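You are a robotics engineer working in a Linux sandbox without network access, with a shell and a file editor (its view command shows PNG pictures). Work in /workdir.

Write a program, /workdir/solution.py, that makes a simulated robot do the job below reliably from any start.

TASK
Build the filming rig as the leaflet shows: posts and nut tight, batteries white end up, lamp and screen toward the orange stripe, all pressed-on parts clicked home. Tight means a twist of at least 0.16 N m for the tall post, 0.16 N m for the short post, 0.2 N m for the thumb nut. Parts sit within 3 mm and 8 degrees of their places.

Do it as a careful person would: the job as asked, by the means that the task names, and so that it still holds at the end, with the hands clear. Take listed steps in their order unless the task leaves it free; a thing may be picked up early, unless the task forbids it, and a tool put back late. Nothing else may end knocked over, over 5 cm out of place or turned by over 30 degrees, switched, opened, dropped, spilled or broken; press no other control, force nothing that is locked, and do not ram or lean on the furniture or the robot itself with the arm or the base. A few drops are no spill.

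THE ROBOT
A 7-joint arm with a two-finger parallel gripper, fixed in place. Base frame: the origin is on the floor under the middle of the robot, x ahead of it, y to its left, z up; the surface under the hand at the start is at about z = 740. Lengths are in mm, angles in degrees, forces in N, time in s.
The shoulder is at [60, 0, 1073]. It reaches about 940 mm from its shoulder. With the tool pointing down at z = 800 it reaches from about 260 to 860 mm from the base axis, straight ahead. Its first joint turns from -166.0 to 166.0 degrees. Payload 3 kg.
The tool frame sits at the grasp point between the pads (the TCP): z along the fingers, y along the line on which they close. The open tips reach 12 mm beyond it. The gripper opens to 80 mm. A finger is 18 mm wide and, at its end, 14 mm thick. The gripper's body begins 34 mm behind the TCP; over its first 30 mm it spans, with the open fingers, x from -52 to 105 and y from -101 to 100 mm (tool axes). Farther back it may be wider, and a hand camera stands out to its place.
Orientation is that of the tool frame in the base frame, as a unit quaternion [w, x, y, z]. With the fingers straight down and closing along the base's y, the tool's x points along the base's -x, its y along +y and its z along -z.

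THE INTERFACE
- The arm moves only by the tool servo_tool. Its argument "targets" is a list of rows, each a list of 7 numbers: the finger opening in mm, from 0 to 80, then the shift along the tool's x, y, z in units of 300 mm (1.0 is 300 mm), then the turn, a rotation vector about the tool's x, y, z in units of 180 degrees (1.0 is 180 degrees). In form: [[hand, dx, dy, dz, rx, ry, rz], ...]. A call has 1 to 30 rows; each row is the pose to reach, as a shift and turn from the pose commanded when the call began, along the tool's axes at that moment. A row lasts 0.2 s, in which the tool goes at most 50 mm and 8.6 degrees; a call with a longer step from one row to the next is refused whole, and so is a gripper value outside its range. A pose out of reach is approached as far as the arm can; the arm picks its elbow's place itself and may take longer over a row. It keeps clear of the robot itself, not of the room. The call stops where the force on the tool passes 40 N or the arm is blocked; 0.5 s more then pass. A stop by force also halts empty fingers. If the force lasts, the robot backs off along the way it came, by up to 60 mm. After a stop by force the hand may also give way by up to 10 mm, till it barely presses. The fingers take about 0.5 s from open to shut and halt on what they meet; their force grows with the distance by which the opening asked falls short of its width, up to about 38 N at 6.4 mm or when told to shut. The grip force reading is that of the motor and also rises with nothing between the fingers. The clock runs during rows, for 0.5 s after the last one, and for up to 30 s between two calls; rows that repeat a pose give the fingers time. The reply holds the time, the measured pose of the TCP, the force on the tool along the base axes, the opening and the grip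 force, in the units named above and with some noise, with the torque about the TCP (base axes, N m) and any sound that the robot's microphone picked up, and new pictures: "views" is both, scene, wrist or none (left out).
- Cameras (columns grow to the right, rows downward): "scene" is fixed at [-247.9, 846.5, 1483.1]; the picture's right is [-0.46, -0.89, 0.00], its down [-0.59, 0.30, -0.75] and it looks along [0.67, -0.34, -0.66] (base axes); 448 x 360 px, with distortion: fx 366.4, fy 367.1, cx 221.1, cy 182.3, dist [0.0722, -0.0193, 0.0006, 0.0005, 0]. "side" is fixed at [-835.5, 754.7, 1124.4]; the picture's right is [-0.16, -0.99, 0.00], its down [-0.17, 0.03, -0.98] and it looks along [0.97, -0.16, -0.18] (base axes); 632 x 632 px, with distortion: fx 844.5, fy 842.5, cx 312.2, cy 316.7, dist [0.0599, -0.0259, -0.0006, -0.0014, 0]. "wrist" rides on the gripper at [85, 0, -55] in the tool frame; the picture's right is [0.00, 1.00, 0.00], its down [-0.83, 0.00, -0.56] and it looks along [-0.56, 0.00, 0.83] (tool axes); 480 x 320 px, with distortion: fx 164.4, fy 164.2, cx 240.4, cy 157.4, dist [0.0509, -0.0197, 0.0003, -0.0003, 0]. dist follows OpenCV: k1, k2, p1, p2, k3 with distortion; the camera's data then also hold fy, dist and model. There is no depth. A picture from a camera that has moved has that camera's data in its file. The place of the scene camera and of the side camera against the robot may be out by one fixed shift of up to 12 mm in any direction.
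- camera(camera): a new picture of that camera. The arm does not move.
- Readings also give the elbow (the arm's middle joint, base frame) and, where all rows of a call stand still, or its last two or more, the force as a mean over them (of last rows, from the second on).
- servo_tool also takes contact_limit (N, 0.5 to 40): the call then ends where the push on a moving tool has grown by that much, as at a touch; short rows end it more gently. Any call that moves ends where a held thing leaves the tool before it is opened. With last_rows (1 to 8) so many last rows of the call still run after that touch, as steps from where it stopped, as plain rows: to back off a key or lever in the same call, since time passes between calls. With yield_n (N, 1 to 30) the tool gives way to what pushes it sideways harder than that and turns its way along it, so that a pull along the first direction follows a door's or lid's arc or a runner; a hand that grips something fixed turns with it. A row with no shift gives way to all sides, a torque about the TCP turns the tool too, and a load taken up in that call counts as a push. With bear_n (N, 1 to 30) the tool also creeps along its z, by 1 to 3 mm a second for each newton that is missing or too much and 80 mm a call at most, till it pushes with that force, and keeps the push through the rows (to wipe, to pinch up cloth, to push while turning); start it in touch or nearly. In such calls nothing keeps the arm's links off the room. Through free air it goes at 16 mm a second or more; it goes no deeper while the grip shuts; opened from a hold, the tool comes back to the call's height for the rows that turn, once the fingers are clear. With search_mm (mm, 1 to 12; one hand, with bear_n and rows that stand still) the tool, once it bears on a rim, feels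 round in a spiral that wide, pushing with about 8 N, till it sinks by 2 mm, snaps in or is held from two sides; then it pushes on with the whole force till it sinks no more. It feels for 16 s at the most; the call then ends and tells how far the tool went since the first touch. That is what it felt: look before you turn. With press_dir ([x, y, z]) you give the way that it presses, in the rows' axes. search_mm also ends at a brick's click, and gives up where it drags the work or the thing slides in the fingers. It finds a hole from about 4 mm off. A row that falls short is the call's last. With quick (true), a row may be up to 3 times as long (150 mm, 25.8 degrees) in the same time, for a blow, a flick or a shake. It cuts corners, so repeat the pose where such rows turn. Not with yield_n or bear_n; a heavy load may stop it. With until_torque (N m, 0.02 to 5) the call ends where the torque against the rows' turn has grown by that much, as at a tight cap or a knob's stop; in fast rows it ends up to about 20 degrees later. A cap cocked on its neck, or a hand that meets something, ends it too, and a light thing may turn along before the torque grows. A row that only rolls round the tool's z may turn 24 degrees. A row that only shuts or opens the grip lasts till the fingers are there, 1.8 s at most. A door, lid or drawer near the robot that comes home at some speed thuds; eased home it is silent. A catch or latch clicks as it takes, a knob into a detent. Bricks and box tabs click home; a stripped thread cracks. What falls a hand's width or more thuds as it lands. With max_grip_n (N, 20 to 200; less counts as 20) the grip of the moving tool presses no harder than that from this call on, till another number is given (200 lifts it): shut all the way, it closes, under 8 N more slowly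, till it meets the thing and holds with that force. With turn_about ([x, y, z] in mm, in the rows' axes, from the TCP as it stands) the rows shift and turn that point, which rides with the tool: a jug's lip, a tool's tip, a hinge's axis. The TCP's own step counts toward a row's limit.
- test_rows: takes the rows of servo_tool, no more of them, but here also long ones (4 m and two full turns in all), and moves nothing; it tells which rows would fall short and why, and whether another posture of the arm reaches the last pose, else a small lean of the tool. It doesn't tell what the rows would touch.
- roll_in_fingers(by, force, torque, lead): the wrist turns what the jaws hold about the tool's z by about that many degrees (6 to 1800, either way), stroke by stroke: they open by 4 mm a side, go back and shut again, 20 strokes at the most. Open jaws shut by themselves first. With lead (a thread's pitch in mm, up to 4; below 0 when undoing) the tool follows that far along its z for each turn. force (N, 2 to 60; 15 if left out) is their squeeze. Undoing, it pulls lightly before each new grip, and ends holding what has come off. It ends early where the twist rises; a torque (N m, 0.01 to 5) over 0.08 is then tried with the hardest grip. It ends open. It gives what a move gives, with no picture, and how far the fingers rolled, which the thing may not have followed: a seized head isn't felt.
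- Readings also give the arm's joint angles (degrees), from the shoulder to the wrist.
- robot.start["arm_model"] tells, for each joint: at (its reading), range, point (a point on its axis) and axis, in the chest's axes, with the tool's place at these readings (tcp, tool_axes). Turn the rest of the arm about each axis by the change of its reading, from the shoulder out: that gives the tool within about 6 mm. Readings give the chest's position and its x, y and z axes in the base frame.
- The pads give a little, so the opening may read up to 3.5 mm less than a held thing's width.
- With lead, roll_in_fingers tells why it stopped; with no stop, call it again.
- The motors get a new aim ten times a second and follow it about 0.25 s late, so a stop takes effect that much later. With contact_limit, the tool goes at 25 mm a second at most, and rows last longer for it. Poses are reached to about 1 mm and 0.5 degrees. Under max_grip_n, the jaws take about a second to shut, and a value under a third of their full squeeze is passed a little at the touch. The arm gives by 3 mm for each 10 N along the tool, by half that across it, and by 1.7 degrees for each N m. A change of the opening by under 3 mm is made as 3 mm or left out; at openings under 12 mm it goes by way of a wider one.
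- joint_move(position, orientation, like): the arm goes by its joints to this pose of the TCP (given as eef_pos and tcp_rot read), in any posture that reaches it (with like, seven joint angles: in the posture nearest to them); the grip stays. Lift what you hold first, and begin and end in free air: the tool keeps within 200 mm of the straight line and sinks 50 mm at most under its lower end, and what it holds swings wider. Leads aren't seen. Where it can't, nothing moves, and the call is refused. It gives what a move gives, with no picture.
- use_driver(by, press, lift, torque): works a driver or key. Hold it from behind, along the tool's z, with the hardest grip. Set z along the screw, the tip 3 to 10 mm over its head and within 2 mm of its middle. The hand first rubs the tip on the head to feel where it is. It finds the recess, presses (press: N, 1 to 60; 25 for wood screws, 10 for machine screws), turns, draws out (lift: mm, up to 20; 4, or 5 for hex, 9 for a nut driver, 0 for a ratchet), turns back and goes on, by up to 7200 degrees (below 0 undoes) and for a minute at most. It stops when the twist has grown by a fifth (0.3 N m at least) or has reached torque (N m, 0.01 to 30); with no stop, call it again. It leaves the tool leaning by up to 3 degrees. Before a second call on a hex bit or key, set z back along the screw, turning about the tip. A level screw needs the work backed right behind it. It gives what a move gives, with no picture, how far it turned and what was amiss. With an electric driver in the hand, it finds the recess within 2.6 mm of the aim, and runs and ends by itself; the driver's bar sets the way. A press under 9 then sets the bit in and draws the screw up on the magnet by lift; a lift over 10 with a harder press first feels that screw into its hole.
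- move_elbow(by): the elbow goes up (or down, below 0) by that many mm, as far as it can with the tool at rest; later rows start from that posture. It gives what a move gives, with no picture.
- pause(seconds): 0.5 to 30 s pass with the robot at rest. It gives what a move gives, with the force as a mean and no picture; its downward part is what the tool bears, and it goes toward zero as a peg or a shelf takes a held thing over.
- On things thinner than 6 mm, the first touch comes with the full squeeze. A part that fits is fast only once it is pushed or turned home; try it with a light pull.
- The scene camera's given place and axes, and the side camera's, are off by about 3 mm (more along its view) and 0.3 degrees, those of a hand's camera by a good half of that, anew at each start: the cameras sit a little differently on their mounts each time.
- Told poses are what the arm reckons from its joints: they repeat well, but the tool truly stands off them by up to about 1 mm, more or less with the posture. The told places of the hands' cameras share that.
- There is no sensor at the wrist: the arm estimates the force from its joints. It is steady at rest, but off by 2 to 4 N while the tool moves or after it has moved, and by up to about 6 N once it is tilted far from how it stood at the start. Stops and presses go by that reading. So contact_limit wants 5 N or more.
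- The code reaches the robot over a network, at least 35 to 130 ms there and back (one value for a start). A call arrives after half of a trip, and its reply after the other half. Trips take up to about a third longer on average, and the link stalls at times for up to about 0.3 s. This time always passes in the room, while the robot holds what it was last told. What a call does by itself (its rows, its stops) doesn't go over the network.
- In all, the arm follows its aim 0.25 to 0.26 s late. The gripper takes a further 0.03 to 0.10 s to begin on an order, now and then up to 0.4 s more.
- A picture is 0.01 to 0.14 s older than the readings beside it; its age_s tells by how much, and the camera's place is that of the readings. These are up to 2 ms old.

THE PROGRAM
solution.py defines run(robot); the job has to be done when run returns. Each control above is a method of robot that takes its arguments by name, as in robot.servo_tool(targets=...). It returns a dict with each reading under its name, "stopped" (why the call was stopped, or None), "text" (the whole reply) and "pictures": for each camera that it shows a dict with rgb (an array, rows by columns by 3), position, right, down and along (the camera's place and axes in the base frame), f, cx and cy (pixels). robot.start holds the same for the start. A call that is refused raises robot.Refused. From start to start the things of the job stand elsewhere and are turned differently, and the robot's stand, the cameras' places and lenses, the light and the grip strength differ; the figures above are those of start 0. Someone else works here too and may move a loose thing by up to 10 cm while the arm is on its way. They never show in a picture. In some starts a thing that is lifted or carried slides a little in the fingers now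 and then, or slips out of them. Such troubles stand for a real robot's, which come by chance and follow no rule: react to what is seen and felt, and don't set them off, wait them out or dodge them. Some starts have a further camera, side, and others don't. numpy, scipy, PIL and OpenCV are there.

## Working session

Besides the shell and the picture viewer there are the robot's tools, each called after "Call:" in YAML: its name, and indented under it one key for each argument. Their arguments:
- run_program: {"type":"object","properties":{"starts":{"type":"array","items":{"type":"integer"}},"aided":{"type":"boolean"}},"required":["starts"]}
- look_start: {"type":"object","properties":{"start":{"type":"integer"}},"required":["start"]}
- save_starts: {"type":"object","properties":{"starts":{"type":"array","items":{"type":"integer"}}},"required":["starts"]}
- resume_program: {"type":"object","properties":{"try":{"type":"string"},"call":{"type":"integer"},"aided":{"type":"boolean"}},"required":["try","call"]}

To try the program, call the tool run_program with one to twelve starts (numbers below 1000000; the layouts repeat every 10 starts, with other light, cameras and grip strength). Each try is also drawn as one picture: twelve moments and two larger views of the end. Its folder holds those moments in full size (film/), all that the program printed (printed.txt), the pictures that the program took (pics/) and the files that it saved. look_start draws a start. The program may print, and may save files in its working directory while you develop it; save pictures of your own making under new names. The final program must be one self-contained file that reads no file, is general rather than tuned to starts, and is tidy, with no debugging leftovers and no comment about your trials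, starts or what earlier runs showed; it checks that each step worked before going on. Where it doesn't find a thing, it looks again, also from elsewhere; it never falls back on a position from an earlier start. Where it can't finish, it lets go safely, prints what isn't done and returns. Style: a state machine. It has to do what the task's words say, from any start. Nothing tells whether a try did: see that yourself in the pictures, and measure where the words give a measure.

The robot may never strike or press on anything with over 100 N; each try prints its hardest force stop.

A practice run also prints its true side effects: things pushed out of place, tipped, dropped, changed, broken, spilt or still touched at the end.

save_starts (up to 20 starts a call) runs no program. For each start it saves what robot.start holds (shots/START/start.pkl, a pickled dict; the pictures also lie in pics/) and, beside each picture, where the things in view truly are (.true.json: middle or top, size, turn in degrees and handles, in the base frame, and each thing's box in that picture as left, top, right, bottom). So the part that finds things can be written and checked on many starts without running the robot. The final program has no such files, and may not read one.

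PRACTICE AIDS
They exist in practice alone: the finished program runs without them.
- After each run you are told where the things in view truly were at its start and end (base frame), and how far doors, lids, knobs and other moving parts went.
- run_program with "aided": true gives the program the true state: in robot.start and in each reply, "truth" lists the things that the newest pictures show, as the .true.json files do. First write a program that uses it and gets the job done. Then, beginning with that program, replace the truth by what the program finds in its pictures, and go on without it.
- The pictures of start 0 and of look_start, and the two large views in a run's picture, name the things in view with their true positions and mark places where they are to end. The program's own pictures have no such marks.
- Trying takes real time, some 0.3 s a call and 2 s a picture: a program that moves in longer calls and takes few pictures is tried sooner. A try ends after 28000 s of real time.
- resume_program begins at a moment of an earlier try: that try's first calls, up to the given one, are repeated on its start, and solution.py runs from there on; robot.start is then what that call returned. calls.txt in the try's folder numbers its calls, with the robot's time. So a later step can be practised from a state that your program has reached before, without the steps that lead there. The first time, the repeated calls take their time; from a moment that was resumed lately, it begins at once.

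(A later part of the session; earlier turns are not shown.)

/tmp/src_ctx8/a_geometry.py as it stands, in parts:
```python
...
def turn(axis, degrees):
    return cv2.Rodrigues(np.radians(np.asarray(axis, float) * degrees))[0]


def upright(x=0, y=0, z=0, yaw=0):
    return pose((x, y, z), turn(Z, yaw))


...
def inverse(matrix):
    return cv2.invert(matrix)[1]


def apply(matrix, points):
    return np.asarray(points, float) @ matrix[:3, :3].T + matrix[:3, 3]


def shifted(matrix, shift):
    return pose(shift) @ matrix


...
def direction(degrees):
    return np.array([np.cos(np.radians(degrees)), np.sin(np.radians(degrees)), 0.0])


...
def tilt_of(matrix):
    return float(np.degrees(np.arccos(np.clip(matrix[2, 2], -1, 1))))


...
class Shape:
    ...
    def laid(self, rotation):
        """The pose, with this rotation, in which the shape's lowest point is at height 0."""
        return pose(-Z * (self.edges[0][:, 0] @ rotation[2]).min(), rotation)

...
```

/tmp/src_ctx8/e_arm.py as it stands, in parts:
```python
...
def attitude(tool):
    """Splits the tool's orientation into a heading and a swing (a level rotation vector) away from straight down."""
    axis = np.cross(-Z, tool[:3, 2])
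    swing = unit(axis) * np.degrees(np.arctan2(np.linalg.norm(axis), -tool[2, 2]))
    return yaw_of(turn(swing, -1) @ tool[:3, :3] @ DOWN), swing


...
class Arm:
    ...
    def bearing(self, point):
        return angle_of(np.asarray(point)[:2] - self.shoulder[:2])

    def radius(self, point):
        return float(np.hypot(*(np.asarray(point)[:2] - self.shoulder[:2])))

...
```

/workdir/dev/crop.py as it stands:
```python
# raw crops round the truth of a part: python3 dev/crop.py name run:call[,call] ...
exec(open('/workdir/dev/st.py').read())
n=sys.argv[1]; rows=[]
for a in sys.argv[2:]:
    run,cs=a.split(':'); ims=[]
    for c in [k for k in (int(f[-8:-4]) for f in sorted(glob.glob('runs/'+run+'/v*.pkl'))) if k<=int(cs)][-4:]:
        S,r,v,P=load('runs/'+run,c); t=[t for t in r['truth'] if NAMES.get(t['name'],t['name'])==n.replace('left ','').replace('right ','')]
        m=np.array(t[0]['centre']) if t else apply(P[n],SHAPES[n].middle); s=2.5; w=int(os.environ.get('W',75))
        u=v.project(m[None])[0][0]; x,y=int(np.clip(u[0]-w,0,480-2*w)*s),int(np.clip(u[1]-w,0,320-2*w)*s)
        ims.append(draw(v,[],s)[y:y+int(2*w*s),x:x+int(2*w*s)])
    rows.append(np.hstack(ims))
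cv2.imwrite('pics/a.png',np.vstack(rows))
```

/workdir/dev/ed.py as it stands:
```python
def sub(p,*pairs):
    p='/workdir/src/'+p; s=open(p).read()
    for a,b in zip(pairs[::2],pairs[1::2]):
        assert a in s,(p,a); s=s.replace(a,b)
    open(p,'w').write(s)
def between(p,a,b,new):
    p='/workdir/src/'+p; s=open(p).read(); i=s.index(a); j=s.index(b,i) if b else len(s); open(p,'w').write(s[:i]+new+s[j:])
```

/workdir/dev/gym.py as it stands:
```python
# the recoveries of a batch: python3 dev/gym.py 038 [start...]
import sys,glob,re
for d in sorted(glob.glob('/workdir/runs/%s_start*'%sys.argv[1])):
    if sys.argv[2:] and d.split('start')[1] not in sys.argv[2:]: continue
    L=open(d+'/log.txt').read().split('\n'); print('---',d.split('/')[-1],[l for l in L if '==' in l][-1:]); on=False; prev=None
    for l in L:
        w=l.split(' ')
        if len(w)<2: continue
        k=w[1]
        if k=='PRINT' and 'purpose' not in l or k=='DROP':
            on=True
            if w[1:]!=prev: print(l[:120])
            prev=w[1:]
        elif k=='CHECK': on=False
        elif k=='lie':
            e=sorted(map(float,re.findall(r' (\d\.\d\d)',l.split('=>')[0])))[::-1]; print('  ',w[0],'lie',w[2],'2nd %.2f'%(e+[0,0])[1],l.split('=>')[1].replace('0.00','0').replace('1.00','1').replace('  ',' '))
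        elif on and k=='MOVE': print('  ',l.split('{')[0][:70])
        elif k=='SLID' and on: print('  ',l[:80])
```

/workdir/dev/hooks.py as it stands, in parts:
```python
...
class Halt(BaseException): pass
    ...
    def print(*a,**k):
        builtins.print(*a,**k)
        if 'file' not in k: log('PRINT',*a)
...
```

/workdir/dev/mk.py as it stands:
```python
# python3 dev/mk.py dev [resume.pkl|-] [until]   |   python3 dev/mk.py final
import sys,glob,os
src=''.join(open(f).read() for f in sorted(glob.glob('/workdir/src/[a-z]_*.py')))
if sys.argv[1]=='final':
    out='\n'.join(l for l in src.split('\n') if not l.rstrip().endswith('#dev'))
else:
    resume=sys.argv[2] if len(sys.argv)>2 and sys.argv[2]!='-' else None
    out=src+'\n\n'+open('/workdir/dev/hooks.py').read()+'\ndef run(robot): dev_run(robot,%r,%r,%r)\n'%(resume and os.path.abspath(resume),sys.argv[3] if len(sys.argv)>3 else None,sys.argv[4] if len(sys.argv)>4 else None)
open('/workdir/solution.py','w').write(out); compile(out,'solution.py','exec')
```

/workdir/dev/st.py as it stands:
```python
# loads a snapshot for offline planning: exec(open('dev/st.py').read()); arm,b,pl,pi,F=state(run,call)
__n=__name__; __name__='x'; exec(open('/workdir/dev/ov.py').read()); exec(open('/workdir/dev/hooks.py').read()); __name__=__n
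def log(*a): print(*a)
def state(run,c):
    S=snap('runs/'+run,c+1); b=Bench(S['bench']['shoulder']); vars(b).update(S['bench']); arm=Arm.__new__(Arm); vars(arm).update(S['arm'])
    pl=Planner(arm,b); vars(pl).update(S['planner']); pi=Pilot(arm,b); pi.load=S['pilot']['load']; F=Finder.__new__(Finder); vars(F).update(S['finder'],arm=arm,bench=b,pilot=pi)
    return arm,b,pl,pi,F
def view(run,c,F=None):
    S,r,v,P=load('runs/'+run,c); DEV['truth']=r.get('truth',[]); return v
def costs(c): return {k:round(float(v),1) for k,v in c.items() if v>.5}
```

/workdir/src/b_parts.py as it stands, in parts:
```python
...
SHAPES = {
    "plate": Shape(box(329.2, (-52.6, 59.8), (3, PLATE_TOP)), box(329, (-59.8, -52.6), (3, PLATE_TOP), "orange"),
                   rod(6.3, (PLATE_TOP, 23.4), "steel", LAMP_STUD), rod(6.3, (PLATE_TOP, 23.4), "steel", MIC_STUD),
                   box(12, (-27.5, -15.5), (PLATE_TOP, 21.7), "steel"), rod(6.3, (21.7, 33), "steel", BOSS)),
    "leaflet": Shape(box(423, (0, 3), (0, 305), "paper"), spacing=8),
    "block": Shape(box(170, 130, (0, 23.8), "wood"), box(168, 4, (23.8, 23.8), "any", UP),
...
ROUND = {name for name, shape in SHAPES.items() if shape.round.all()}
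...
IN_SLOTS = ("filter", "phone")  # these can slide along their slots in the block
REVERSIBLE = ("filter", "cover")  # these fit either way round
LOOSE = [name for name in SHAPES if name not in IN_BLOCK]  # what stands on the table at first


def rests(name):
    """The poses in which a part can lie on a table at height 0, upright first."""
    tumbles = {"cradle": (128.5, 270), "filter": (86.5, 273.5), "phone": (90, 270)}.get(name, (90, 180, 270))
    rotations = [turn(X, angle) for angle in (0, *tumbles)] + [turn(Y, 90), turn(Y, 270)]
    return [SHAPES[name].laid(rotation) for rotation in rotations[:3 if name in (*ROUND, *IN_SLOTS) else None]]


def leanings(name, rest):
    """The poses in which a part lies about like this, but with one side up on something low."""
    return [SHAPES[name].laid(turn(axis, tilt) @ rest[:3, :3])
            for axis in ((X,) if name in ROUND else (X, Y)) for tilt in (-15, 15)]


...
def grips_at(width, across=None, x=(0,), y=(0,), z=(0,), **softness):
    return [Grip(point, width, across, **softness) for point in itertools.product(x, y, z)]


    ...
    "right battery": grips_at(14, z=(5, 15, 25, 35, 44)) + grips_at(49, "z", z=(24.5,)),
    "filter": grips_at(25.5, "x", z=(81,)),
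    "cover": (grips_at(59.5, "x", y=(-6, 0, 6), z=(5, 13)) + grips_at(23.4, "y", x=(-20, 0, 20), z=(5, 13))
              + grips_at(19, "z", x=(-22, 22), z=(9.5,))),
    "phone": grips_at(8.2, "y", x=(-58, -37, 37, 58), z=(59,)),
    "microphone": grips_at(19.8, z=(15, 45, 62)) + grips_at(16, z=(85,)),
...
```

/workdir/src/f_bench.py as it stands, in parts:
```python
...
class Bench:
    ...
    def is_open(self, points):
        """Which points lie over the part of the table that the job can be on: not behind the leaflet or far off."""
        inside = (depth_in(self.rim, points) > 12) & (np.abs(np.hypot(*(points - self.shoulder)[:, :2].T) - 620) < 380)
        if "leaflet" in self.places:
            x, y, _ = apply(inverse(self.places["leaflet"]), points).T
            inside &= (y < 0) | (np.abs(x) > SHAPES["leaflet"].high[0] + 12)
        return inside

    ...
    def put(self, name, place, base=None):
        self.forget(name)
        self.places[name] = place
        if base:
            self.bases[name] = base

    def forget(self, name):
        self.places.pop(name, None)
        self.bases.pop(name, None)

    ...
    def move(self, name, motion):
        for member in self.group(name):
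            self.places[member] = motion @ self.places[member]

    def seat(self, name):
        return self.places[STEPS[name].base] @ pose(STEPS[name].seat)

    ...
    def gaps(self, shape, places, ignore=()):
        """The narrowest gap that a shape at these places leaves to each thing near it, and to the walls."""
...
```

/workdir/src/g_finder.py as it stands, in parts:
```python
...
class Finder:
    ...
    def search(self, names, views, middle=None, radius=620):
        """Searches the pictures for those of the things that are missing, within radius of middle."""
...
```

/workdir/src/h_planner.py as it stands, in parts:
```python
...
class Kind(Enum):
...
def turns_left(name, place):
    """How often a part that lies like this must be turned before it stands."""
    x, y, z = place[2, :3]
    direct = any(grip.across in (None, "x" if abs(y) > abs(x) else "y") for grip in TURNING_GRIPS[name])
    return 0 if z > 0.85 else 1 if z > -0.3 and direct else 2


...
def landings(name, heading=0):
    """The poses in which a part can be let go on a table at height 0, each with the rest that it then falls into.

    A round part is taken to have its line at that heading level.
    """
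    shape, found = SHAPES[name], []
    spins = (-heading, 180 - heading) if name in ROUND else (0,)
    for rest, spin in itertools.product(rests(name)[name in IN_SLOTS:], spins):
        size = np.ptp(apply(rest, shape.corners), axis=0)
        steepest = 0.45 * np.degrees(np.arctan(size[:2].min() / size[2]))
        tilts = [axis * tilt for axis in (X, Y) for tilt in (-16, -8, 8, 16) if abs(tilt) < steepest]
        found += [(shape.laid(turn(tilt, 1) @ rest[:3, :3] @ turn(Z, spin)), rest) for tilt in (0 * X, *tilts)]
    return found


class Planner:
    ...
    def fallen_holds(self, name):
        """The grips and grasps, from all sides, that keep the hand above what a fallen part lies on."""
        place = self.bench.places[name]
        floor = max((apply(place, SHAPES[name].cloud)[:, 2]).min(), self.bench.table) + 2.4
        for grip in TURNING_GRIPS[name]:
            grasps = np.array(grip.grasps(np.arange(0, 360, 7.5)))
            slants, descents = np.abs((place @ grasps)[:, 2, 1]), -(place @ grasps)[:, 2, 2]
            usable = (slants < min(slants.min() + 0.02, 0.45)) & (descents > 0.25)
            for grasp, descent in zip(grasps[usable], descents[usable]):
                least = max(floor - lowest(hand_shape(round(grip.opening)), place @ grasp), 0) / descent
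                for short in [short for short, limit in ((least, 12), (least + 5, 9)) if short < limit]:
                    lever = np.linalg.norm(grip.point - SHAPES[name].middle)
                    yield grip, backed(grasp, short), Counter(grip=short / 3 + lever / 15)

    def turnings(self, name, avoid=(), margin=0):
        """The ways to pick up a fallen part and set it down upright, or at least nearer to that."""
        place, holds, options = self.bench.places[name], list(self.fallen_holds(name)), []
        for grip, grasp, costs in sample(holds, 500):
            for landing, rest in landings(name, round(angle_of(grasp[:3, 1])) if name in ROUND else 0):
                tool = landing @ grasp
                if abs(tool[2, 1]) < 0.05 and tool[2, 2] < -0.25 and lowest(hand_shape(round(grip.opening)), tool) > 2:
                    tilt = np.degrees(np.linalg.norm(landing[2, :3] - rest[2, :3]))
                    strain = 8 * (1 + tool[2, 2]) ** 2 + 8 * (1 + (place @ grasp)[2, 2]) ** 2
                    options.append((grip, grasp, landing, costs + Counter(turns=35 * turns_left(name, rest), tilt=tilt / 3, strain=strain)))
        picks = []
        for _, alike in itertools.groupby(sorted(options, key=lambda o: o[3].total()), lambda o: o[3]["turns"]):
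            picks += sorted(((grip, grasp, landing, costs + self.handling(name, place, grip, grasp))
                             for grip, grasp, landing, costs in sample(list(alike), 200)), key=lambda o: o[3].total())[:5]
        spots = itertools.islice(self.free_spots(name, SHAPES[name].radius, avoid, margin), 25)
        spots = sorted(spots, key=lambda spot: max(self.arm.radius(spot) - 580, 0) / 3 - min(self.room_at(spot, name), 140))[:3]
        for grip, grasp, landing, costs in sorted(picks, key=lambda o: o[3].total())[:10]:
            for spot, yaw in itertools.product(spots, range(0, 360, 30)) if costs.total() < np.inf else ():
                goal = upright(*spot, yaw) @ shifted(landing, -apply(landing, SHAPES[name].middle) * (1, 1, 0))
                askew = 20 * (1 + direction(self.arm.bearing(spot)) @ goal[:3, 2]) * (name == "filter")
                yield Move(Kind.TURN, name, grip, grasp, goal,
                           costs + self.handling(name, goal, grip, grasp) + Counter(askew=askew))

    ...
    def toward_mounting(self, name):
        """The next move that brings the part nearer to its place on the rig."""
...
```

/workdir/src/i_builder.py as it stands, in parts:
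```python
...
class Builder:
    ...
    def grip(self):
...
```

```bash
cd /workdir; export OMP_NUM_THREADS=1 OPENBLAS_NUM_THREADS=1; for s in 120 127 124 128 123; do python3 dev/gym.py 046 $s | sed -n '/DROP filter/,$p' | cut -c1-170 | head -32; echo; done
```

```text
#496 DROP filter row 7 foot 171 w 0.0
   #508 lie filter 2nd 0.02  0.02 up(-0.03 -0.98 0.18) at(468 566 780) ERR(78.8 -54.0 25.6 y-70.2 t84/80)
   #516 lie filter 2nd 0.72  0.73 up(-0 1 0.06) at(389 619 756) ERR(-0.1 -0.6 1.9 y0.2 t84/86)
   #524 lie filter 2nd 0.76  0.76 up(-0 1 0.06) at(389 620 756) ERR(-0.4 0.1 1.9 y-0.2 t84/87)
   #524 MOVE NUDGE filter (0, 0, 0) lean 100 
   #541 lie filter 2nd 0.14  0.32 up(-0.14 0.99 0) at(372 603 751) ERR(-14.7 -5.9 -1.5 y81.5 t82/90)
   #549 lie filter 2nd 0.40  0.45 up(-0.10 -0.98 0.16) at(386 609 758) ERR(-1.2 0.2 4.7 y4.6 t82/81)
   #549 MOVE NUDGE filter (0, 0, 0) lean 100 
   #568 lie filter 2nd 0.19  0.32 up(-0.20 0.98 0.05) at(373 600 751) ERR(-8.2 0.4 0.5 y79.5 t77/87)
   #576 lie filter 2nd 0.34  0.36 up(-0.16 0.99 0.04) at(373 601 751) ERR(-8.4 0.7 0.0 y80.8 t77/88)
   #576 MOVE NUDGE filter (0, 0, 0) lean 93 
   #594 lie filter 2nd 0.25  0.61 up(-0 0.98 0.19) at(378 595 751) ERR(0.4 0.3 -0.2 y-0.0 t78/79)
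   #602 lie filter 2nd 0.36  0.77 up(-0.01 0.98 0.20) at(378 596 751) ERR(0.2 0.6 -0.3 y-0.3 t78/78)
   #602 MOVE NUDGE filter (0, 0, 0) lean 78 
   #621 lie filter 2nd 0.20  0.65 up(-0.01 0.98 0.20) at(378 595 751) ERR(-0.1 0.5 -0.1 y-0.3 t78/79)
   #629 lie filter 2nd 0.37  0.76 up(-0.01 0.98 0.20) at(378 595 751) ERR(0.2 0.4 0.1 y-0.7 t78/78)
   #629 MOVE NUDGE filter (0, 0, 0) lean 78 
   #646 lie filter 2nd 0.63  0.63 up(0.01 -0.98 0.20) at(378 594 751) ERR(-0.3 1.0 -0.2 y-0.1 t78/79)
   #654 lie filter 2nd 0.36  0.74 up(-0.01 0.98 0.21) at(378 594 751) ERR(-0.4 0.9 -0.1 y-0.3 t78/78)
   #654 MOVE NUDGE filter (0, 0, 0) lean 78 
   #673 lie filter 2nd 0.67  0.67 up(0.01 -0.98 0.20) at(378 594 751) ERR(-0.1 1.1 -0.0 y-0.1 t78/79)
   #681 lie filter 2nd 0.35  0.74 up(0.01 -0.98 0.21) at(378 594 751) ERR(-0.1 0.9 0.1 y-0.3 t78/78)
   #681 MOVE NUDGE filter (0, 0, 0) lean 78 
   #697 lie filter 2nd 0.33  0.67 up(0.01 -0.98 0.19) at(378 594 751) ERR(0.3 0.5 -0.1 y0.1 t78/79)
   #705 lie filter 2nd 0.36  0.76 up(-0.01 0.98 0.21) at(378 594 751) ERR(0.2 0.2 -0.1 y-0.3 t78/78)
   #705 MOVE NUDGE filter (0, 0, 0) lean 78 
   #724 lie filter 2nd 0.31  0.65 up(0.01 -0.98 0.19) at(378 594 751) ERR(0.4 0.5 -0.2 y0.1 t78/79)
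   #732 lie filter 2nd 0.35  0.35 up(-0.17 0.98 0.02) at(370 594 750) ERR(-8.3 0.2 -1.1 y80.7 t78/89)
   #732 MOVE NUDGE filter (0, 0, 0) lean 89 
   #751 lie filter 2nd 0.57  0.57 up(-0.01 0.99 0.17) at(365 572 750) ERR(0.1 0.3 -0.2 y-0.2 t79/80)
   #759 lie filter 2nd 0.69  0.70 up(-0.01 0.98 0.18) at(365 573 750) ERR(0.0 0.6 -0.3 y-0.1 t79/80)
   #759 MOVE NUDGE filter (0, 0, 0) lean 80 

#432 DROP filter row 7 foot 187 w 0.0
   #444 lie filter 2nd 0.15  0.37 up(-0.64 0.77 -0.01) at(751 15 766) ERR(0.6 -1.1 0.7 y-40.5 t90/91)
   #452 lie filter 2nd 0.43  0.44 up(-0.64 0.77 -0) at(751 15 765) ERR(0.8 -1.0 0.4 y-40.7 t90/90)
#452 PRINT filter, plan: no way to go on was found
   #465 lie filter 2nd 0.47  0.49 up(-0.62 0.79 -0) at(751 15 765) ERR(1.0 -0.9 0.1 y-38.2 t90/90)
   #478 lie filter 2nd 0.45  0.49 up(-0.60 0.80 -0.01) at(751 15 765) ERR(1.2 -0.7 0.1 y-37.0 t90/90)
   #490 lie filter 2nd 0.46  0.48 up(-0.56 0.83 -0.01) at(752 15 764) ERR(2.0 -0.7 -0.8 y-33.1 t90/91)
   #502 lie filter 2nd 0.49  0.49 up(-0.55 0.83 -0.02) at(752 15 764) ERR(2.0 -0.6 -0.7 y-33.0 t90/91)
   #515 lie filter 2nd 0.45  0.45 up(-0.64 0.76 -0.01) at(751 15 766) ERR(0.8 -0.9 0.6 y-40.7 t90/90)
#515 PRINT Not done: filter, cover, phone, microphone, windscreen, clamp

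#510 DROP filter row 8 foot 171 w 0.0
   #521 lie filter 2nd 0.08  0.08 up(0.20 -0.08 0.98) at(512 585 815) ERR(12.2 -19.9 11.5 y-18.7 t156/12)
   #529 lie filter 2nd 0.05  0.05 up(0.32 0.06 0.94) at(492 575 803) ERR(-7.6 -30.2 0.1 y-63.0 t156/19)
   #535 lie filter 2nd 0.00  0 up(-0.03 -0.92 0.39) at(708 594 758) ERR(207.9 -11.0 -45.1 y49.3 t156/67)
   #544 lie filter 2nd 0.00  0 up(-0 0 1) at(492 442 784) ERR(-8.3 -163.5 -18.8 y25.4 t156/0)
   #548 lie filter 2nd 0.18  0.20 up(-0.08 -0.02 1) at(505 599 812) ERR(4.8 -5.9 9.0 y-4.7 t156/5)
   #557 lie filter 2nd 0.14  0.15 up(0.33 -0.03 0.95) at(499 606 809) ERR(-0.5 1.5 6.0 y4.4 t156/19)
   #565 lie filter 2nd 0.00  0 up(0 0 1) at(695 438 861) ERR(194.9 -167.3 57.7 y-10.8 t156/0)
   #574 lie filter 2nd 0.00  0 up(0 0 1) at(0 0 44) ERR(-500.0 -605.0 -759.0 y51.0 t156/0)
   #582 lie filter 2nd 0.00  0 up(0.22 0.13 0.97) at(408 617 800) ERR(-92.2 11.5 -3.3 y10.1 t156/15)
   #587 lie filter 2nd 0.00  0 up(0 0 1) at(0 0 44) ERR(-500.0 -605.0 -759.0 y51.0 t156/0)
   #595 lie filter 2nd 0.00  0 up(0.03 -0.16 0.99) at(567 246 827) ERR(67.4 -359.3 23.8 y55.8 t156/9)
   #603 lie filter 2nd 0.00  0 up(0 -0 1) at(292 574 784) ERR(-207.8 -30.7 -18.8 y45.7 t156/0)
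   #612 lie filter 2nd 0.00  0 up(0 0 1) at(0 0 44) ERR(-500.0 -605.0 -759.0 y51.0 t156/0)
#645 PRINT filter, plan: not found: filter
   #658 lie filter 2nd 0.02  0.02 up(0.14 -0.97 0.20) at(527 563 781) ERR(27.2 -42.2 -21.8 y66.6 t156/78)
   #666 lie filter 2nd 0.05  0.06 up(0.32 -0.01 0.95) at(488 585 811) ERR(-12.1 -19.9 7.6 y-6.4 t156/18)
   #672 lie filter 2nd 0.00  0 up(0 0 1) at(0 0 44) ERR(-500.0 -605.0 -759.0 y51.0 t156/0)
   #680 lie filter 2nd 0.00  0 up(-0 0 1) at(508 428 784) ERR(7.7 -177.0 -18.8 y-68.2 t156/0)
   #684 lie filter 2nd 0.18  0.27 up(0.36 0.05 0.93) at(498 615 808) ERR(-2.0 9.9 5.1 y1.6 t156/21)
   #694 lie filter 2nd 0.17  0.19 up(-0.36 -0.02 0.93) at(499 606 806) ERR(-1.2 0.7 2.7 y0.5 t156/21)
   #702 lie filter 2nd 0.00  0 up(-0.24 -0.04 0.97) at(671 403 817) ERR(170.5 -201.8 13.5 y-45.1 t156/14)
   #710 lie filter 2nd 0.00  0 up(0 0 1) at(0 0 44) ERR(-500.0 -605.0 -759.0 y51.0 t156/0)
   #718 lie filter 2nd 0.01  0.01 up(0.27 -0.92 0.29) at(453 617 775) ERR(-47.5 12.3 -28.3 y-33.3 t156/73)
   #722 lie filter 2nd 0.00  0 up(0 0 1) at(0 0 44) ERR(-500.0 -605.0 -759.0 y51.0 t156/0)
   #730 lie filter 2nd 0.00  0 up(0 -0 1) at(703 223 784) ERR(203.3 -381.7 -18.8 y74.7 t156/0)
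   #738 lie filter 2nd 0.00  0 up(0 -0 1) at(332 526 784) ERR(-167.6 -78.6 -18.8 y-44.0 t156/0)
   #747 lie filter 2nd 0.00  0 up(0 0 1) at(0 0 44) ERR(-500.0 -605.0 -759.0 y51.0 t156/0)
   #790 lie filter 2nd 0.00  0.01 up(-0.28 -0.01 0.96) at(558 512 806) ERR(57.5 -92.7 3.1 y25.0 t156/16)
   #798 lie filter 2nd 0.16  0.16 up(-0.42 -0.03 0.91) at(501 606 802) ERR(1.1 0.9 -0.8 y-0.7 t156/25)
   #806 lie filter 2nd 0.18  0.18 up(-0.30 0.04 0.95) at(493 613 808) ERR(-6.7 7.8 5.0 y4.7 t156/18)
   #806 MOVE MOUNT filter (0, 0, 81) lean 0 

#532 DROP filter row 9 foot 170 w 0.0
   #543 lie filter 2nd 0.64  0.65 up(0 0.94 0.33) at(569 561 768) ERR(-1.2 1.2 0.8 y0.5 t71/70)
   #551 lie filter 2nd 0.62  0.62 up(0.01 0.94 0.33) at(569 561 768) ERR(-1.2 1.1 0.8 y0.6 t71/71)
   #551 MOVE NUDGE filter (0, 0, 0) lean 71 
   #569 lie filter 2nd 0.10  0.10 up(0 -0 1) at(574 523 796) ERR(6.4 -31.5 35.3 y81.0 t79/0)
   #577 lie filter 2nd 0.55  0.55 up(0.01 0.98 0.19) at(567 555 762) ERR(-0.9 0.2 1.1 y0.8 t79/79)
   #585 lie filter 2nd 0.67  0.67 up(0.01 0.98 0.19) at(567 555 762) ERR(-0.9 0.3 0.8 y0.4 t79/79)
   #585 MOVE NUDGE filter (0, 0, 0) lean 79 
   #605 lie filter 2nd 0.08  0.09 up(0.03 0.25 0.97) at(568 502 801) ERR(4.6 -46.2 40.6 y84.4 t81/15)
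   #613 lie filter 2nd 0.59  0.59 up(-0 0.99 0.15) at(562 548 761) ERR(-1.1 0.0 0.8 y0.7 t81/81)
   #621 lie filter 2nd 0.74  0.74 up(0.01 -0.99 0.16) at(562 548 761) ERR(-0.8 0.3 0.8 y0.1 t81/81)
   #621 MOVE NUDGE filter (0, 0, 0) lean 81 
   #640 lie filter 2nd 0.57  0.58 up(0.01 1 -0) at(545 478 753) ERR(-0.6 0.9 1.3 y0.6 t90/90)
   #640 MOVE NUDGE filter (0, 0, 0) lean 90 
   #657 lie filter 2nd 0.48  0.49 up(-0.07 1 -0.07) at(541 447 751) ERR(-0.3 0.5 1.2 y-4.0 t94/94)
   #665 lie filter 2nd 0.57  0.59 up(-0.07 1 -0.07) at(541 446 751) ERR(-0.2 0.4 1.0 y-3.7 t94/94)
   #665 MOVE TURN filter (0, 0, 81) lean 90 
   #690 lie filter 2nd 0.62  0.64 up(0 1 0.06) at(462 263 745) ERR(-0.9 0.3 1.4 y-0.2 t86/86)
   #690 MOVE MOUNT filter (0, 0, 81) lean 60 
#698 PRINT filter, grip: the fingers met something on their way to the filter
   #713 lie filter 2nd 0.63  0.64 up(0 1 0.06) at(462 263 745) ERR(-1.0 0.2 1.4 y-0.2 t86/86)
   #713 MOVE MOUNT filter (0, 0, 81) lean 60 
   #735 lie filter 2nd 0.66  0.67 up(0 1 0.06) at(462 264 745) ERR(-0.7 0.6 1.4 y-0.1 t86/86)
   #735 MOVE MOUNT filter (0, 0, 81) lean 60 
   #758 lie filter 2nd 0.64  0.66 up(0 1 0.06) at(462 263 745) ERR(-0.9 0.4 1.4 y-0.2 t86/86)
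   #758 MOVE MOUNT filter (0, 0, 81) lean 60 
   #784 lie filter 2nd 0.66  0.67 up(0 1 0.06) at(462 264 745) ERR(-0.5 0.6 1.4 y-0.2 t86/86)
   #784 MOVE MOUNT filter (0, 0, 81) lean 60 
#824 DROP cover row 1 foot 140 w 0.0
   #835 lie cover 2nd 0.88  0.88 up(0 -0 1) at(268 600 751) ERR(-0.2 0.8 1.6 y-0.4)
   #843 lie cover 2nd 0.52  0.52 up(-0 -0 1) at(268 600 751) ERR(-0.2 0.7 1.6 y-0.2)
   #843 MOVE MOUNT cover (0, 0, 17.5) lean 0 

#490 DROP filter row 4 foot 172 w 0.0
   #502 lie filter 2nd 0.70  0.70 up(-0 1 -0.01) at(707 300 764) ERR(-0.5 -0.7 -0.7 y-0.7 t90/90)
   #510 lie filter 2nd 0.50  0.50 up(0 1 0) at(708 300 765) ERR(-0.3 -0.5 -0.3 y-0.4 t90/90)
   #510 MOVE TURN filter (0, 0, 81) lean 83 
   #538 lie filter 2nd 0.54  0.56 up(0 1 0.06) at(462 299 744) ERR(-0.9 -0.5 -0.3 y0.1 t86/86)
   #538 MOVE MOUNT filter (0, 0, 81) lean 60 
   #550 SLID filter ERR(-0.2 -2.2 -4.5 y0.3 t1/0)
#580 PRINT filter, insert: the filter did not go in
#582 PRINT filter, put_back: the arm was stopped on its way: stopped in row 25: the held thing left the tool; the comman
   #594 lie filter 2nd 0.01  0.01 up(-0.03 0.97 0.24) at(510 550 769) ERR(187.5 254.5 25.2 y-72.7 t86/76)
   #602 lie filter 2nd 0.34  0.35 up(0 -1 0.06) at(322 295 744) ERR(0.3 -0.4 -0.3 y-0.3 t86/87)
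   #610 lie filter 2nd 0.38  0.38 up(0 -1 0.06) at(322 295 744) ERR(0.3 -0.4 -0.3 y-0.3 t86/86)
   #610 MOVE MOUNT filter (0, 0, 81) lean 60 
#652 DROP cover row 0 foot 112 w 0.0
   #663 lie cover 2nd 0.85  0.86 up(0 -0 1) at(328 615 749) ERR(-0.0 -0.7 -0.1 y0.0)
   #671 lie cover 2nd 0.77  0.78 up(-0 -0 1) at(328 615 749) ERR(-0.0 -0.5 -0.1 y-0.0)
   #671 MOVE MOUNT cover (0, 0, 17.5) lean 0 
#741 DROP microphone row 2 foot 86 w 0.0
   #752 lie microphone 2nd 0.20  0.27 up(0 0 1) at(736 311 812) ERR(-0.1 -1.6 -0.7)
   #760 lie microphone 2nd 0.16  0.22 up(0 -0 1) at(735 311 812) ERR(-0.9 -1.5 -0.7)
   #760 MOVE TURN microphone (0, 0, 85) lean 0 
   #789 lie microphone 2nd 0.01  0.31 up(0 -0 1) at(491 247 789) ERR(-0.9 -1.4 -0.5)
   #789 MOVE MOUNT microphone (0, 0, 86) lean 0 
#820 DROP windscreen row 6 foot 183 w 0.0
   #831 lie windscreen 2nd 0.35  0.35 up(0 0 1) at(626 446 761) ERR(-0.1 -1.3 -0.8)
   #840 lie windscreen 2nd 0.21  0.22 up(0 -0 1) at(626 445 761) ERR(0.3 -1.5 -0.8)
   #840 MOVE MOUNT windscreen (0, 0, 29) lean 0 
#879 DROP clamp row 2 foot 135 w 0.0
   #890 lie clamp 2nd 0.45  0.55 up(0 -0 1) at(385 519 751) ERR(0.7 -0.3 -0.5 y-0.3)
   #898 lie clamp 2nd 0.31  0.47 up(0 0 1) at(384 519 751) ERR(0.5 -0.1 -0.5 y-0.2)
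   #898 MOVE MOUNT clamp (0, 0, 17) lean 8 
#958 PRINT The rig is built.
```

```bash
cd /workdir; export OMP_NUM_THREADS=1 OPENBLAS_NUM_THREADS=1; W=100 python3 dev/crop.py filter 046_start120:524 046_start120:759 046_start127:452 046_start124:557; python3 -c "
import cv2; a=cv2.imread('pics/a.png'); cv2.imwrite('pics/a.png',cv2.resize(a,None,fx=.7,fy=.7,interpolation=cv2.INTER_AREA))"
```

```text
(no output)
```

View /workdir/pics/a.png

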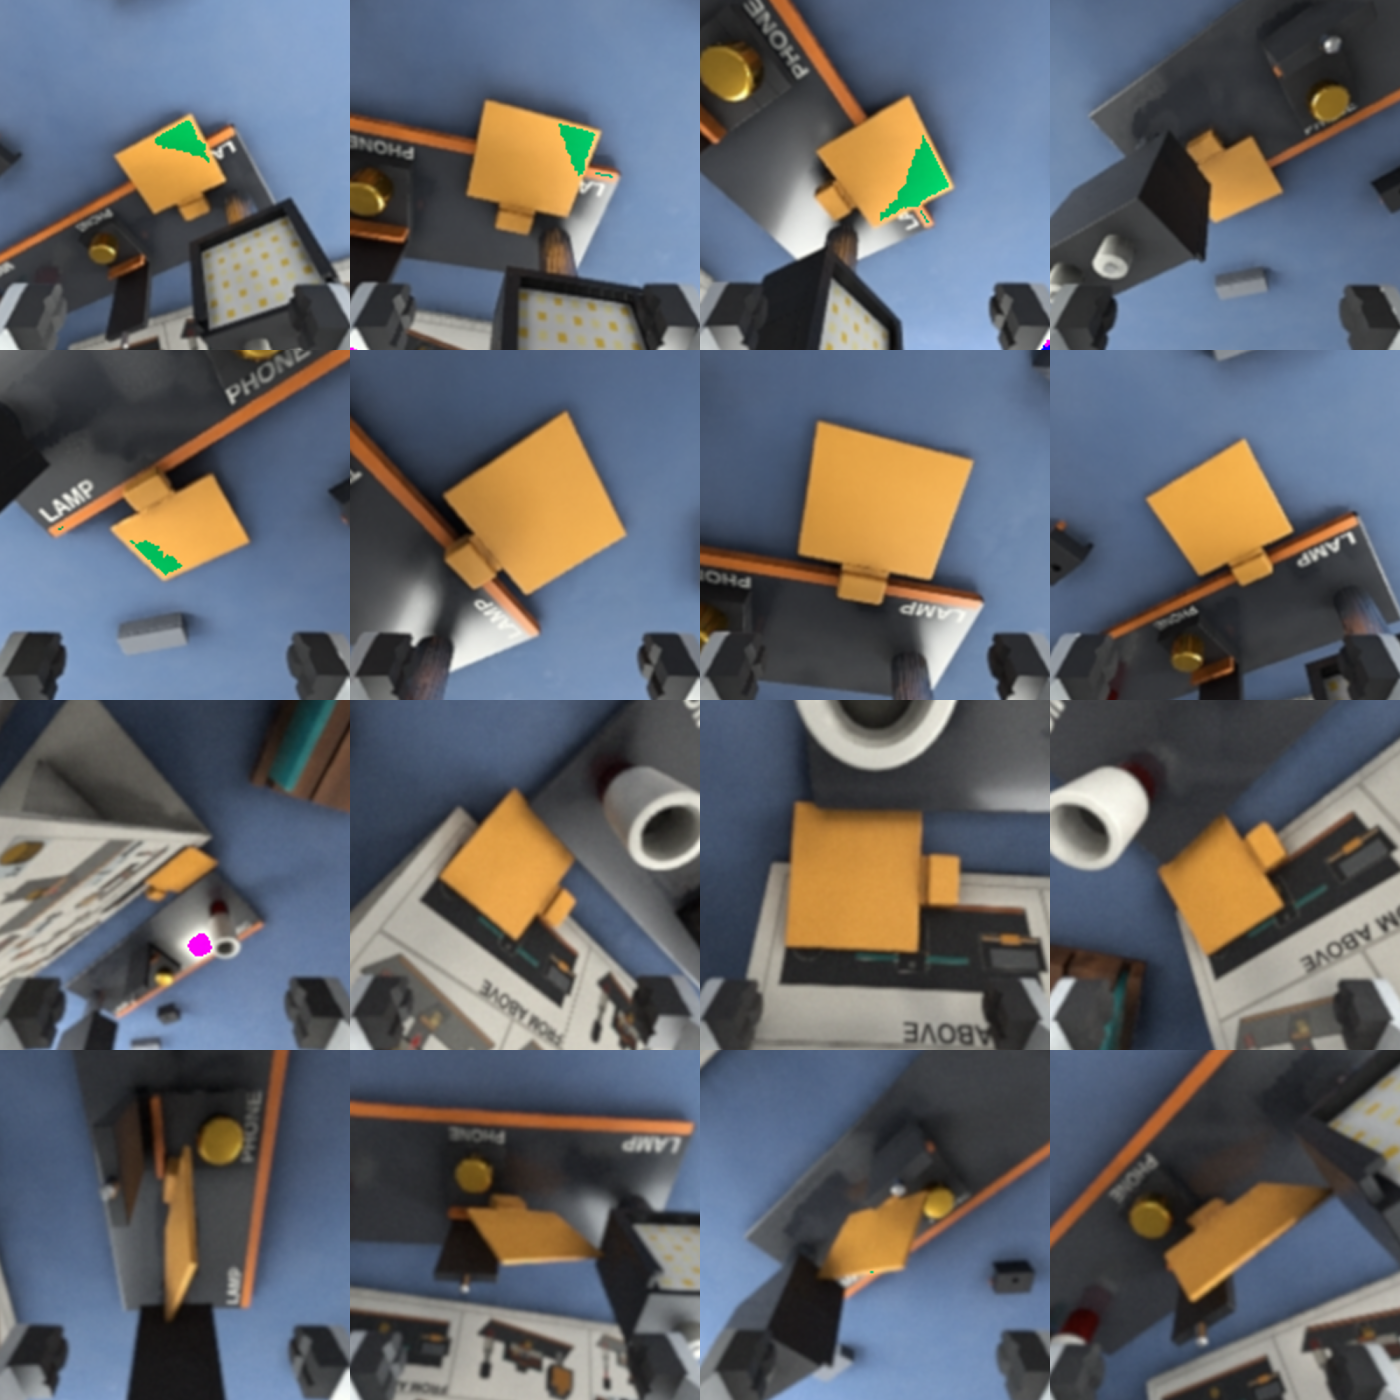

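```bash
cd /workdir; export OMP_NUM_THREADS=1 OPENBLAS_NUM_THREADS=1; cp -r src /tmp/src_ctx9; grep -h "gripped" runs/046*/log.txt | awk '{print $3}' | sort -n | uniq -c | awk '$2<13{printf "%s:%s ",$2,$1}'; echo; python3 - <<'E'
exec(open('dev/ed.py').read())
between('b_parts.py','def rests(name):','def leanings','''def rests(name):
    """The poses in which a part can lie on a table at height 0, upright first."""
    about_x, about_y = ((0, 90, 180), ()) if name in ROUND else TUMBLES.get(name, ((0, 90, 180, 270), (90, 270)))
    return [SHAPES[name].laid(turn(axis, angle)) for axis, angles in ((X, about_x), (Y, about_y)) for angle in angles]


''')
sub('b_parts.py','''  # what stands on the table at first
''','''  # what stands on the table at first
TUMBLES = {"cradle": ((0, 128.5, 270), (90, 270)), "filter": ((0, 86.5, 180, 273.5), (90, 270)),
           "phone": ((0, 90, 180, 270), (270,))}  # the turns about x and y, where they are not those of a box
''',
'''    "filter": grips_at(25.5, "x", z=(81,)),''','''    "filter": (grips_at(25.5, "x", z=(81, 85)) + grips_at(12, "y", z=(81,))
               + grips_at(3.2, "y", x=(-29, 29), z=(9, 34, 59), squash=2.8)),''',
'''    "phone": grips_at(8.2, "y", x=(-58, -37, 37, 58), z=(59,)),''','''    "phone": (grips_at(8.2, "y", x=(-58, -37, 37, 58), z=(12, 59))
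              + grips_at(70.5, "z", x=(0, 20), y=(-6, 6), z=(35.25,))),''')
sub('h_planner.py','rests(name)[name in IN_SLOTS:]','rests(name)',
'''                for short in [short for short, limit in ((least, 12), (least + 5, 9)) if short < limit]:
''','''                for short in [least] * (least < 12) + [short for short in (5, 9) if short > least + 2]:
''',
'''                askew = 20 * (1 + direction(self.arm.bearing(spot)) @ goal[:3, 2]) * (name == "filter")
''','''                next_up = goal[:3, 0 if turns_left(name, goal) == 2 else 2]
                askew = 20 * (1 + direction(self.arm.bearing(spot)) @ next_up) * (name in IN_SLOTS)
''')
E
cat > dev/tp4.py <<'E'
exec(open('/workdir/dev/st.py').read())
for run,c in (('046_start120',524),('046_start120',759),('046_start127',452),('046_start128',551),('046_start128',621),('046_start128',690),('046_start122',562)):
    arm,b,pl,pi,F=state(run,c); t=time.time()
    if 'filter' not in b.places: print(run,c,'no place'); continue
    m=pl.toward_mounting('filter')
    print(run,c,m and (m.kind.name,m.name,m.grip.point,costs(m.costs),'goal tilt %.0f'%tilt_of(m.goal)),'%.0fs'%(time.time()-t))
E
python3 dev/tp4.py
```

```text
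0.0:1 7.3:3 7.4:2 7.5:3 7.6:1 7.8:2 8.1:3 8.2:1 12.4:2 12.6:5 12.7:9 12.8:1 12.9:5 Traceback (most recent call last):
  File "/workdir/dev/tp4.py", line 5, in <module>
    m=pl.toward_mounting('filter')
  File "/workdir/src/h_planner.py", line 311, in toward_mounting
    return (name in IN_SLOTS and self.best(self.fallen_mounts(name))
                                 ~~~~~~~~~^^^^^^^^^^^^^^^^^^^^^^^^^^
  File "/workdir/src/h_planner.py", line 281, in best
    moves = sorted((move for move in moves if move.cost < np.inf),
                   key=lambda move: move.cost + 6 * sum(move.resembles(other) for other in self.failed))
  File "/workdir/src/h_planner.py", line 281, in <genexpr>
    moves = sorted((move for move in moves if move.cost < np.inf),
                                     ^^^^^
  File "/workdir/src/h_planner.py", line 198, in fallen_mounts
    for (grip, grasp, costs), goal in itertools.product(self.fallen_holds(name), goals):
                                      ~~~~~~~~~~~~~~~~~^^^^^^^^^^^^^^^^^^^^^^^^^^^^^^^^
  File "/workdir/src/h_planner.py", line 166, in fallen_holds
    for short in [least] * (least < 12) + [short for short in (5, 9) if short > least + 2]:
                 ~~~~~~~~^~~~~~~~~~~~~~
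TypeError: can't multiply sequence by non-int of type 'numpy.bool'
```

```bash
cd /workdir; export OMP_NUM_THREADS=1 OPENBLAS_NUM_THREADS=1; python3 - <<'E'
exec(open('dev/ed.py').read())
sub('h_planner.py','''[least] * (least < 12) + [short for short in (5, 9) if short > least + 2]:''','''[short for short in (least, 5, 9) if least <= short < 12]:''')
E
python3 dev/tp4.py
```

```text
046_start120 524 ('NUDGE', 'filter', (0, 0, 0), {'lamp': 0.7, 'itself': 1.8, 'lean': 3.3, 'cramp': 25.3, 'way': 9.0}, 'goal tilt 87') 3s
046_start120 759 ('TURN', 'filter', (0, 0, 81), {'grip': 5.5, 'turns': 35.0, 'tilt': 2.7, 'plate': 4.9, 'itself': 5.0, 'lean': 6.1, 'roll': 1.6}, 'goal tilt 78') 4s
046_start127 452 None 1s
046_start128 551 ('NUDGE', 'filter', (0, 0, 0), {'cradle': 4.0, 'itself': 4.6, 'roll': 1.0, 'holder': 0.8, 'cramp': 110.3, 'way': 9.0}, 'goal tilt 71') 4s
046_start128 621 ('NUDGE', 'filter', (0, 0, 0), {'itself': 2.9, 'roll': 1.0, 'cramp': 101.0, 'way': 9.0}, 'goal tilt 81') 3s
046_start128 690 ('MOUNT', 'filter', (0, 0, 85), {'grip': 6.6, 'table': 3.8, 'lean': 14.4, 'roll': 1.4}, 'goal tilt 0') 0s
046_start122 562 ('TURN', 'filter', (0, 0, 85), {'grip': 5.7, 'turns': 35.0, 'table': 5.9, 'lean': 1.2}, 'goal tilt 86') 1s
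```

```bash
cd /workdir; export OMP_NUM_THREADS=1 OPENBLAS_NUM_THREADS=1; grep -h "MOVE MOUNT phone" runs/046_start12[135]/log.txt | cut -c1-100; cat > dev/tp5.py <<'E'
exec(open('/workdir/dev/st.py').read())
import re
rng=np.random.default_rng(int(sys.argv[1])); name=sys.argv[3] if len(sys.argv)>3 else 'phone'
runs=[r for r in ('046_start121','046_start123','046_start125','046_start128')]
for k in range(int(sys.argv[2])):
    run=runs[k%4]; c=int(re.search(r'#(\d+) MOVE MOUNT '+name,open('runs/'+run+'/log.txt').read())[1])
    arm,b,pl,pi,F=state(run,c); a,z=b.places[name][:3,3],b.seat(name)[:3,3]; b.forget(name)
    for _ in range(500):
        p=a+(z-a)*rng.uniform(0,1)+np.r_[rng.normal(0,60,2),0]; R=rests(name)[rng.choice((1,3))]
        P=upright(*p[:2],b.table,rng.uniform(0,360))@shifted(R,-apply(R,SHAPES[name].middle)*(1,1,0))
        if min(b.gaps(SHAPES[name],[P]).values())>1 and b.is_open(p[None])[0]: break
    b.put(name,P); t=time.time(); out=[]
    for _ in range(6):
        m=pl.toward_mounting(name)
        if not m: out.append('NONE'); break
        out.append('%s:%s(%.0f>%.0f c%.0f)'%(m.kind.name,m.name[:5],np.linalg.norm(attitude(b.places[m.name]@m.grasp)[1]),np.linalg.norm(attitude(m.goal@m.grasp)[1]),m.cost)+('t%.0f,%.0f'%(m.goal[2,0],m.goal[2,2]) if m.kind is Kind.TURN else ''))
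        if m.kind is Kind.MOUNT: break
        b.move(m.name,m.goal@inverse(b.places[m.name]))
    print(run[-3:],'r%.0f'%arm.radius(p),*out,'%.0fs'%(time.time()-t),flush=True)
E
(timeout 500 python3 dev/tp5.py 1 16 > /tmp/o1 2>&1 & timeout 500 python3 dev/tp5.py 2 16 > /tmp/o2 2>&1; wait; cat /tmp/o1 /tmp/o2)
```

```text
#642 MOVE MOUNT phone (-37, 0, 59) lean 0 {'lamp': 3}
#700 MOVE MOUNT phone (-37, 0, 59) lean 0 {'lamp': 3}
#697 MOVE MOUNT phone (-37, 0, 59) lean 0 {'lamp': 3}
121 r871 NONE 1s
123 r885 NONE 1s
125 r873 TURN:phone(30>60 c66)t1,-0 MOUNT:phone(68>23 c23) 3s
128 r885 NONE 1s
121 r874 TURN:phone(30>60 c70)t1,-0 TURN:phone(0>0 c40)t1,-0 MOUNT:phone(75>15 c21) 7s
123 r873 NONE 1s
125 r866 NONE 1s
128 r877 NONE 1s
121 r884 NONE 1s
123 r626 TURN:phone(22>68 c69)t1,-0 MOUNT:phone(75>15 c21) 4s
125 r892 NONE 0s
128 r903 NONE 0s
121 r845 NUDGE:phone(20>20 c131) NONE 1s
123 r627 PARK:winds(0>0 c0) TURN:phone(30>60 c68)t1,-0 MOUNT:phone(75>15 c21) 6s
125 r921 NONE 0s
128 r900 NONE 0s
121 r865 NONE 1s
123 r895 NONE 1s
125 r868 NUDGE:phone(40>40 c144) NONE 1s
128 r920 NONE 0s
121 r869 NONE 1s
123 r616 TURN:phone(23>68 c68)t1,-0 MOUNT:phone(75>15 c24) 4s
125 r897 NONE 1s
128 r594 TURN:phone(23>68 c63)t1,-0 MOUNT:phone(75>15 c20) 5s
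121 r845 TURN:phone(23>23 c99)t0,0 TURN:phone(22>68 c62)t1,-0 MOUNT:phone(68>23 c24) 3s
123 r855 NONE 0s
125 r938 NONE 0s
128 r840 NONE 0s
121 r907 NONE 0s
123 r931 NONE 0s
125 r863 NONE 1s
128 r835 NONE 1s
```

```bash
cd /workdir; python3 dev/mk.py dev - - "phone"
```

```text
(no output)
```

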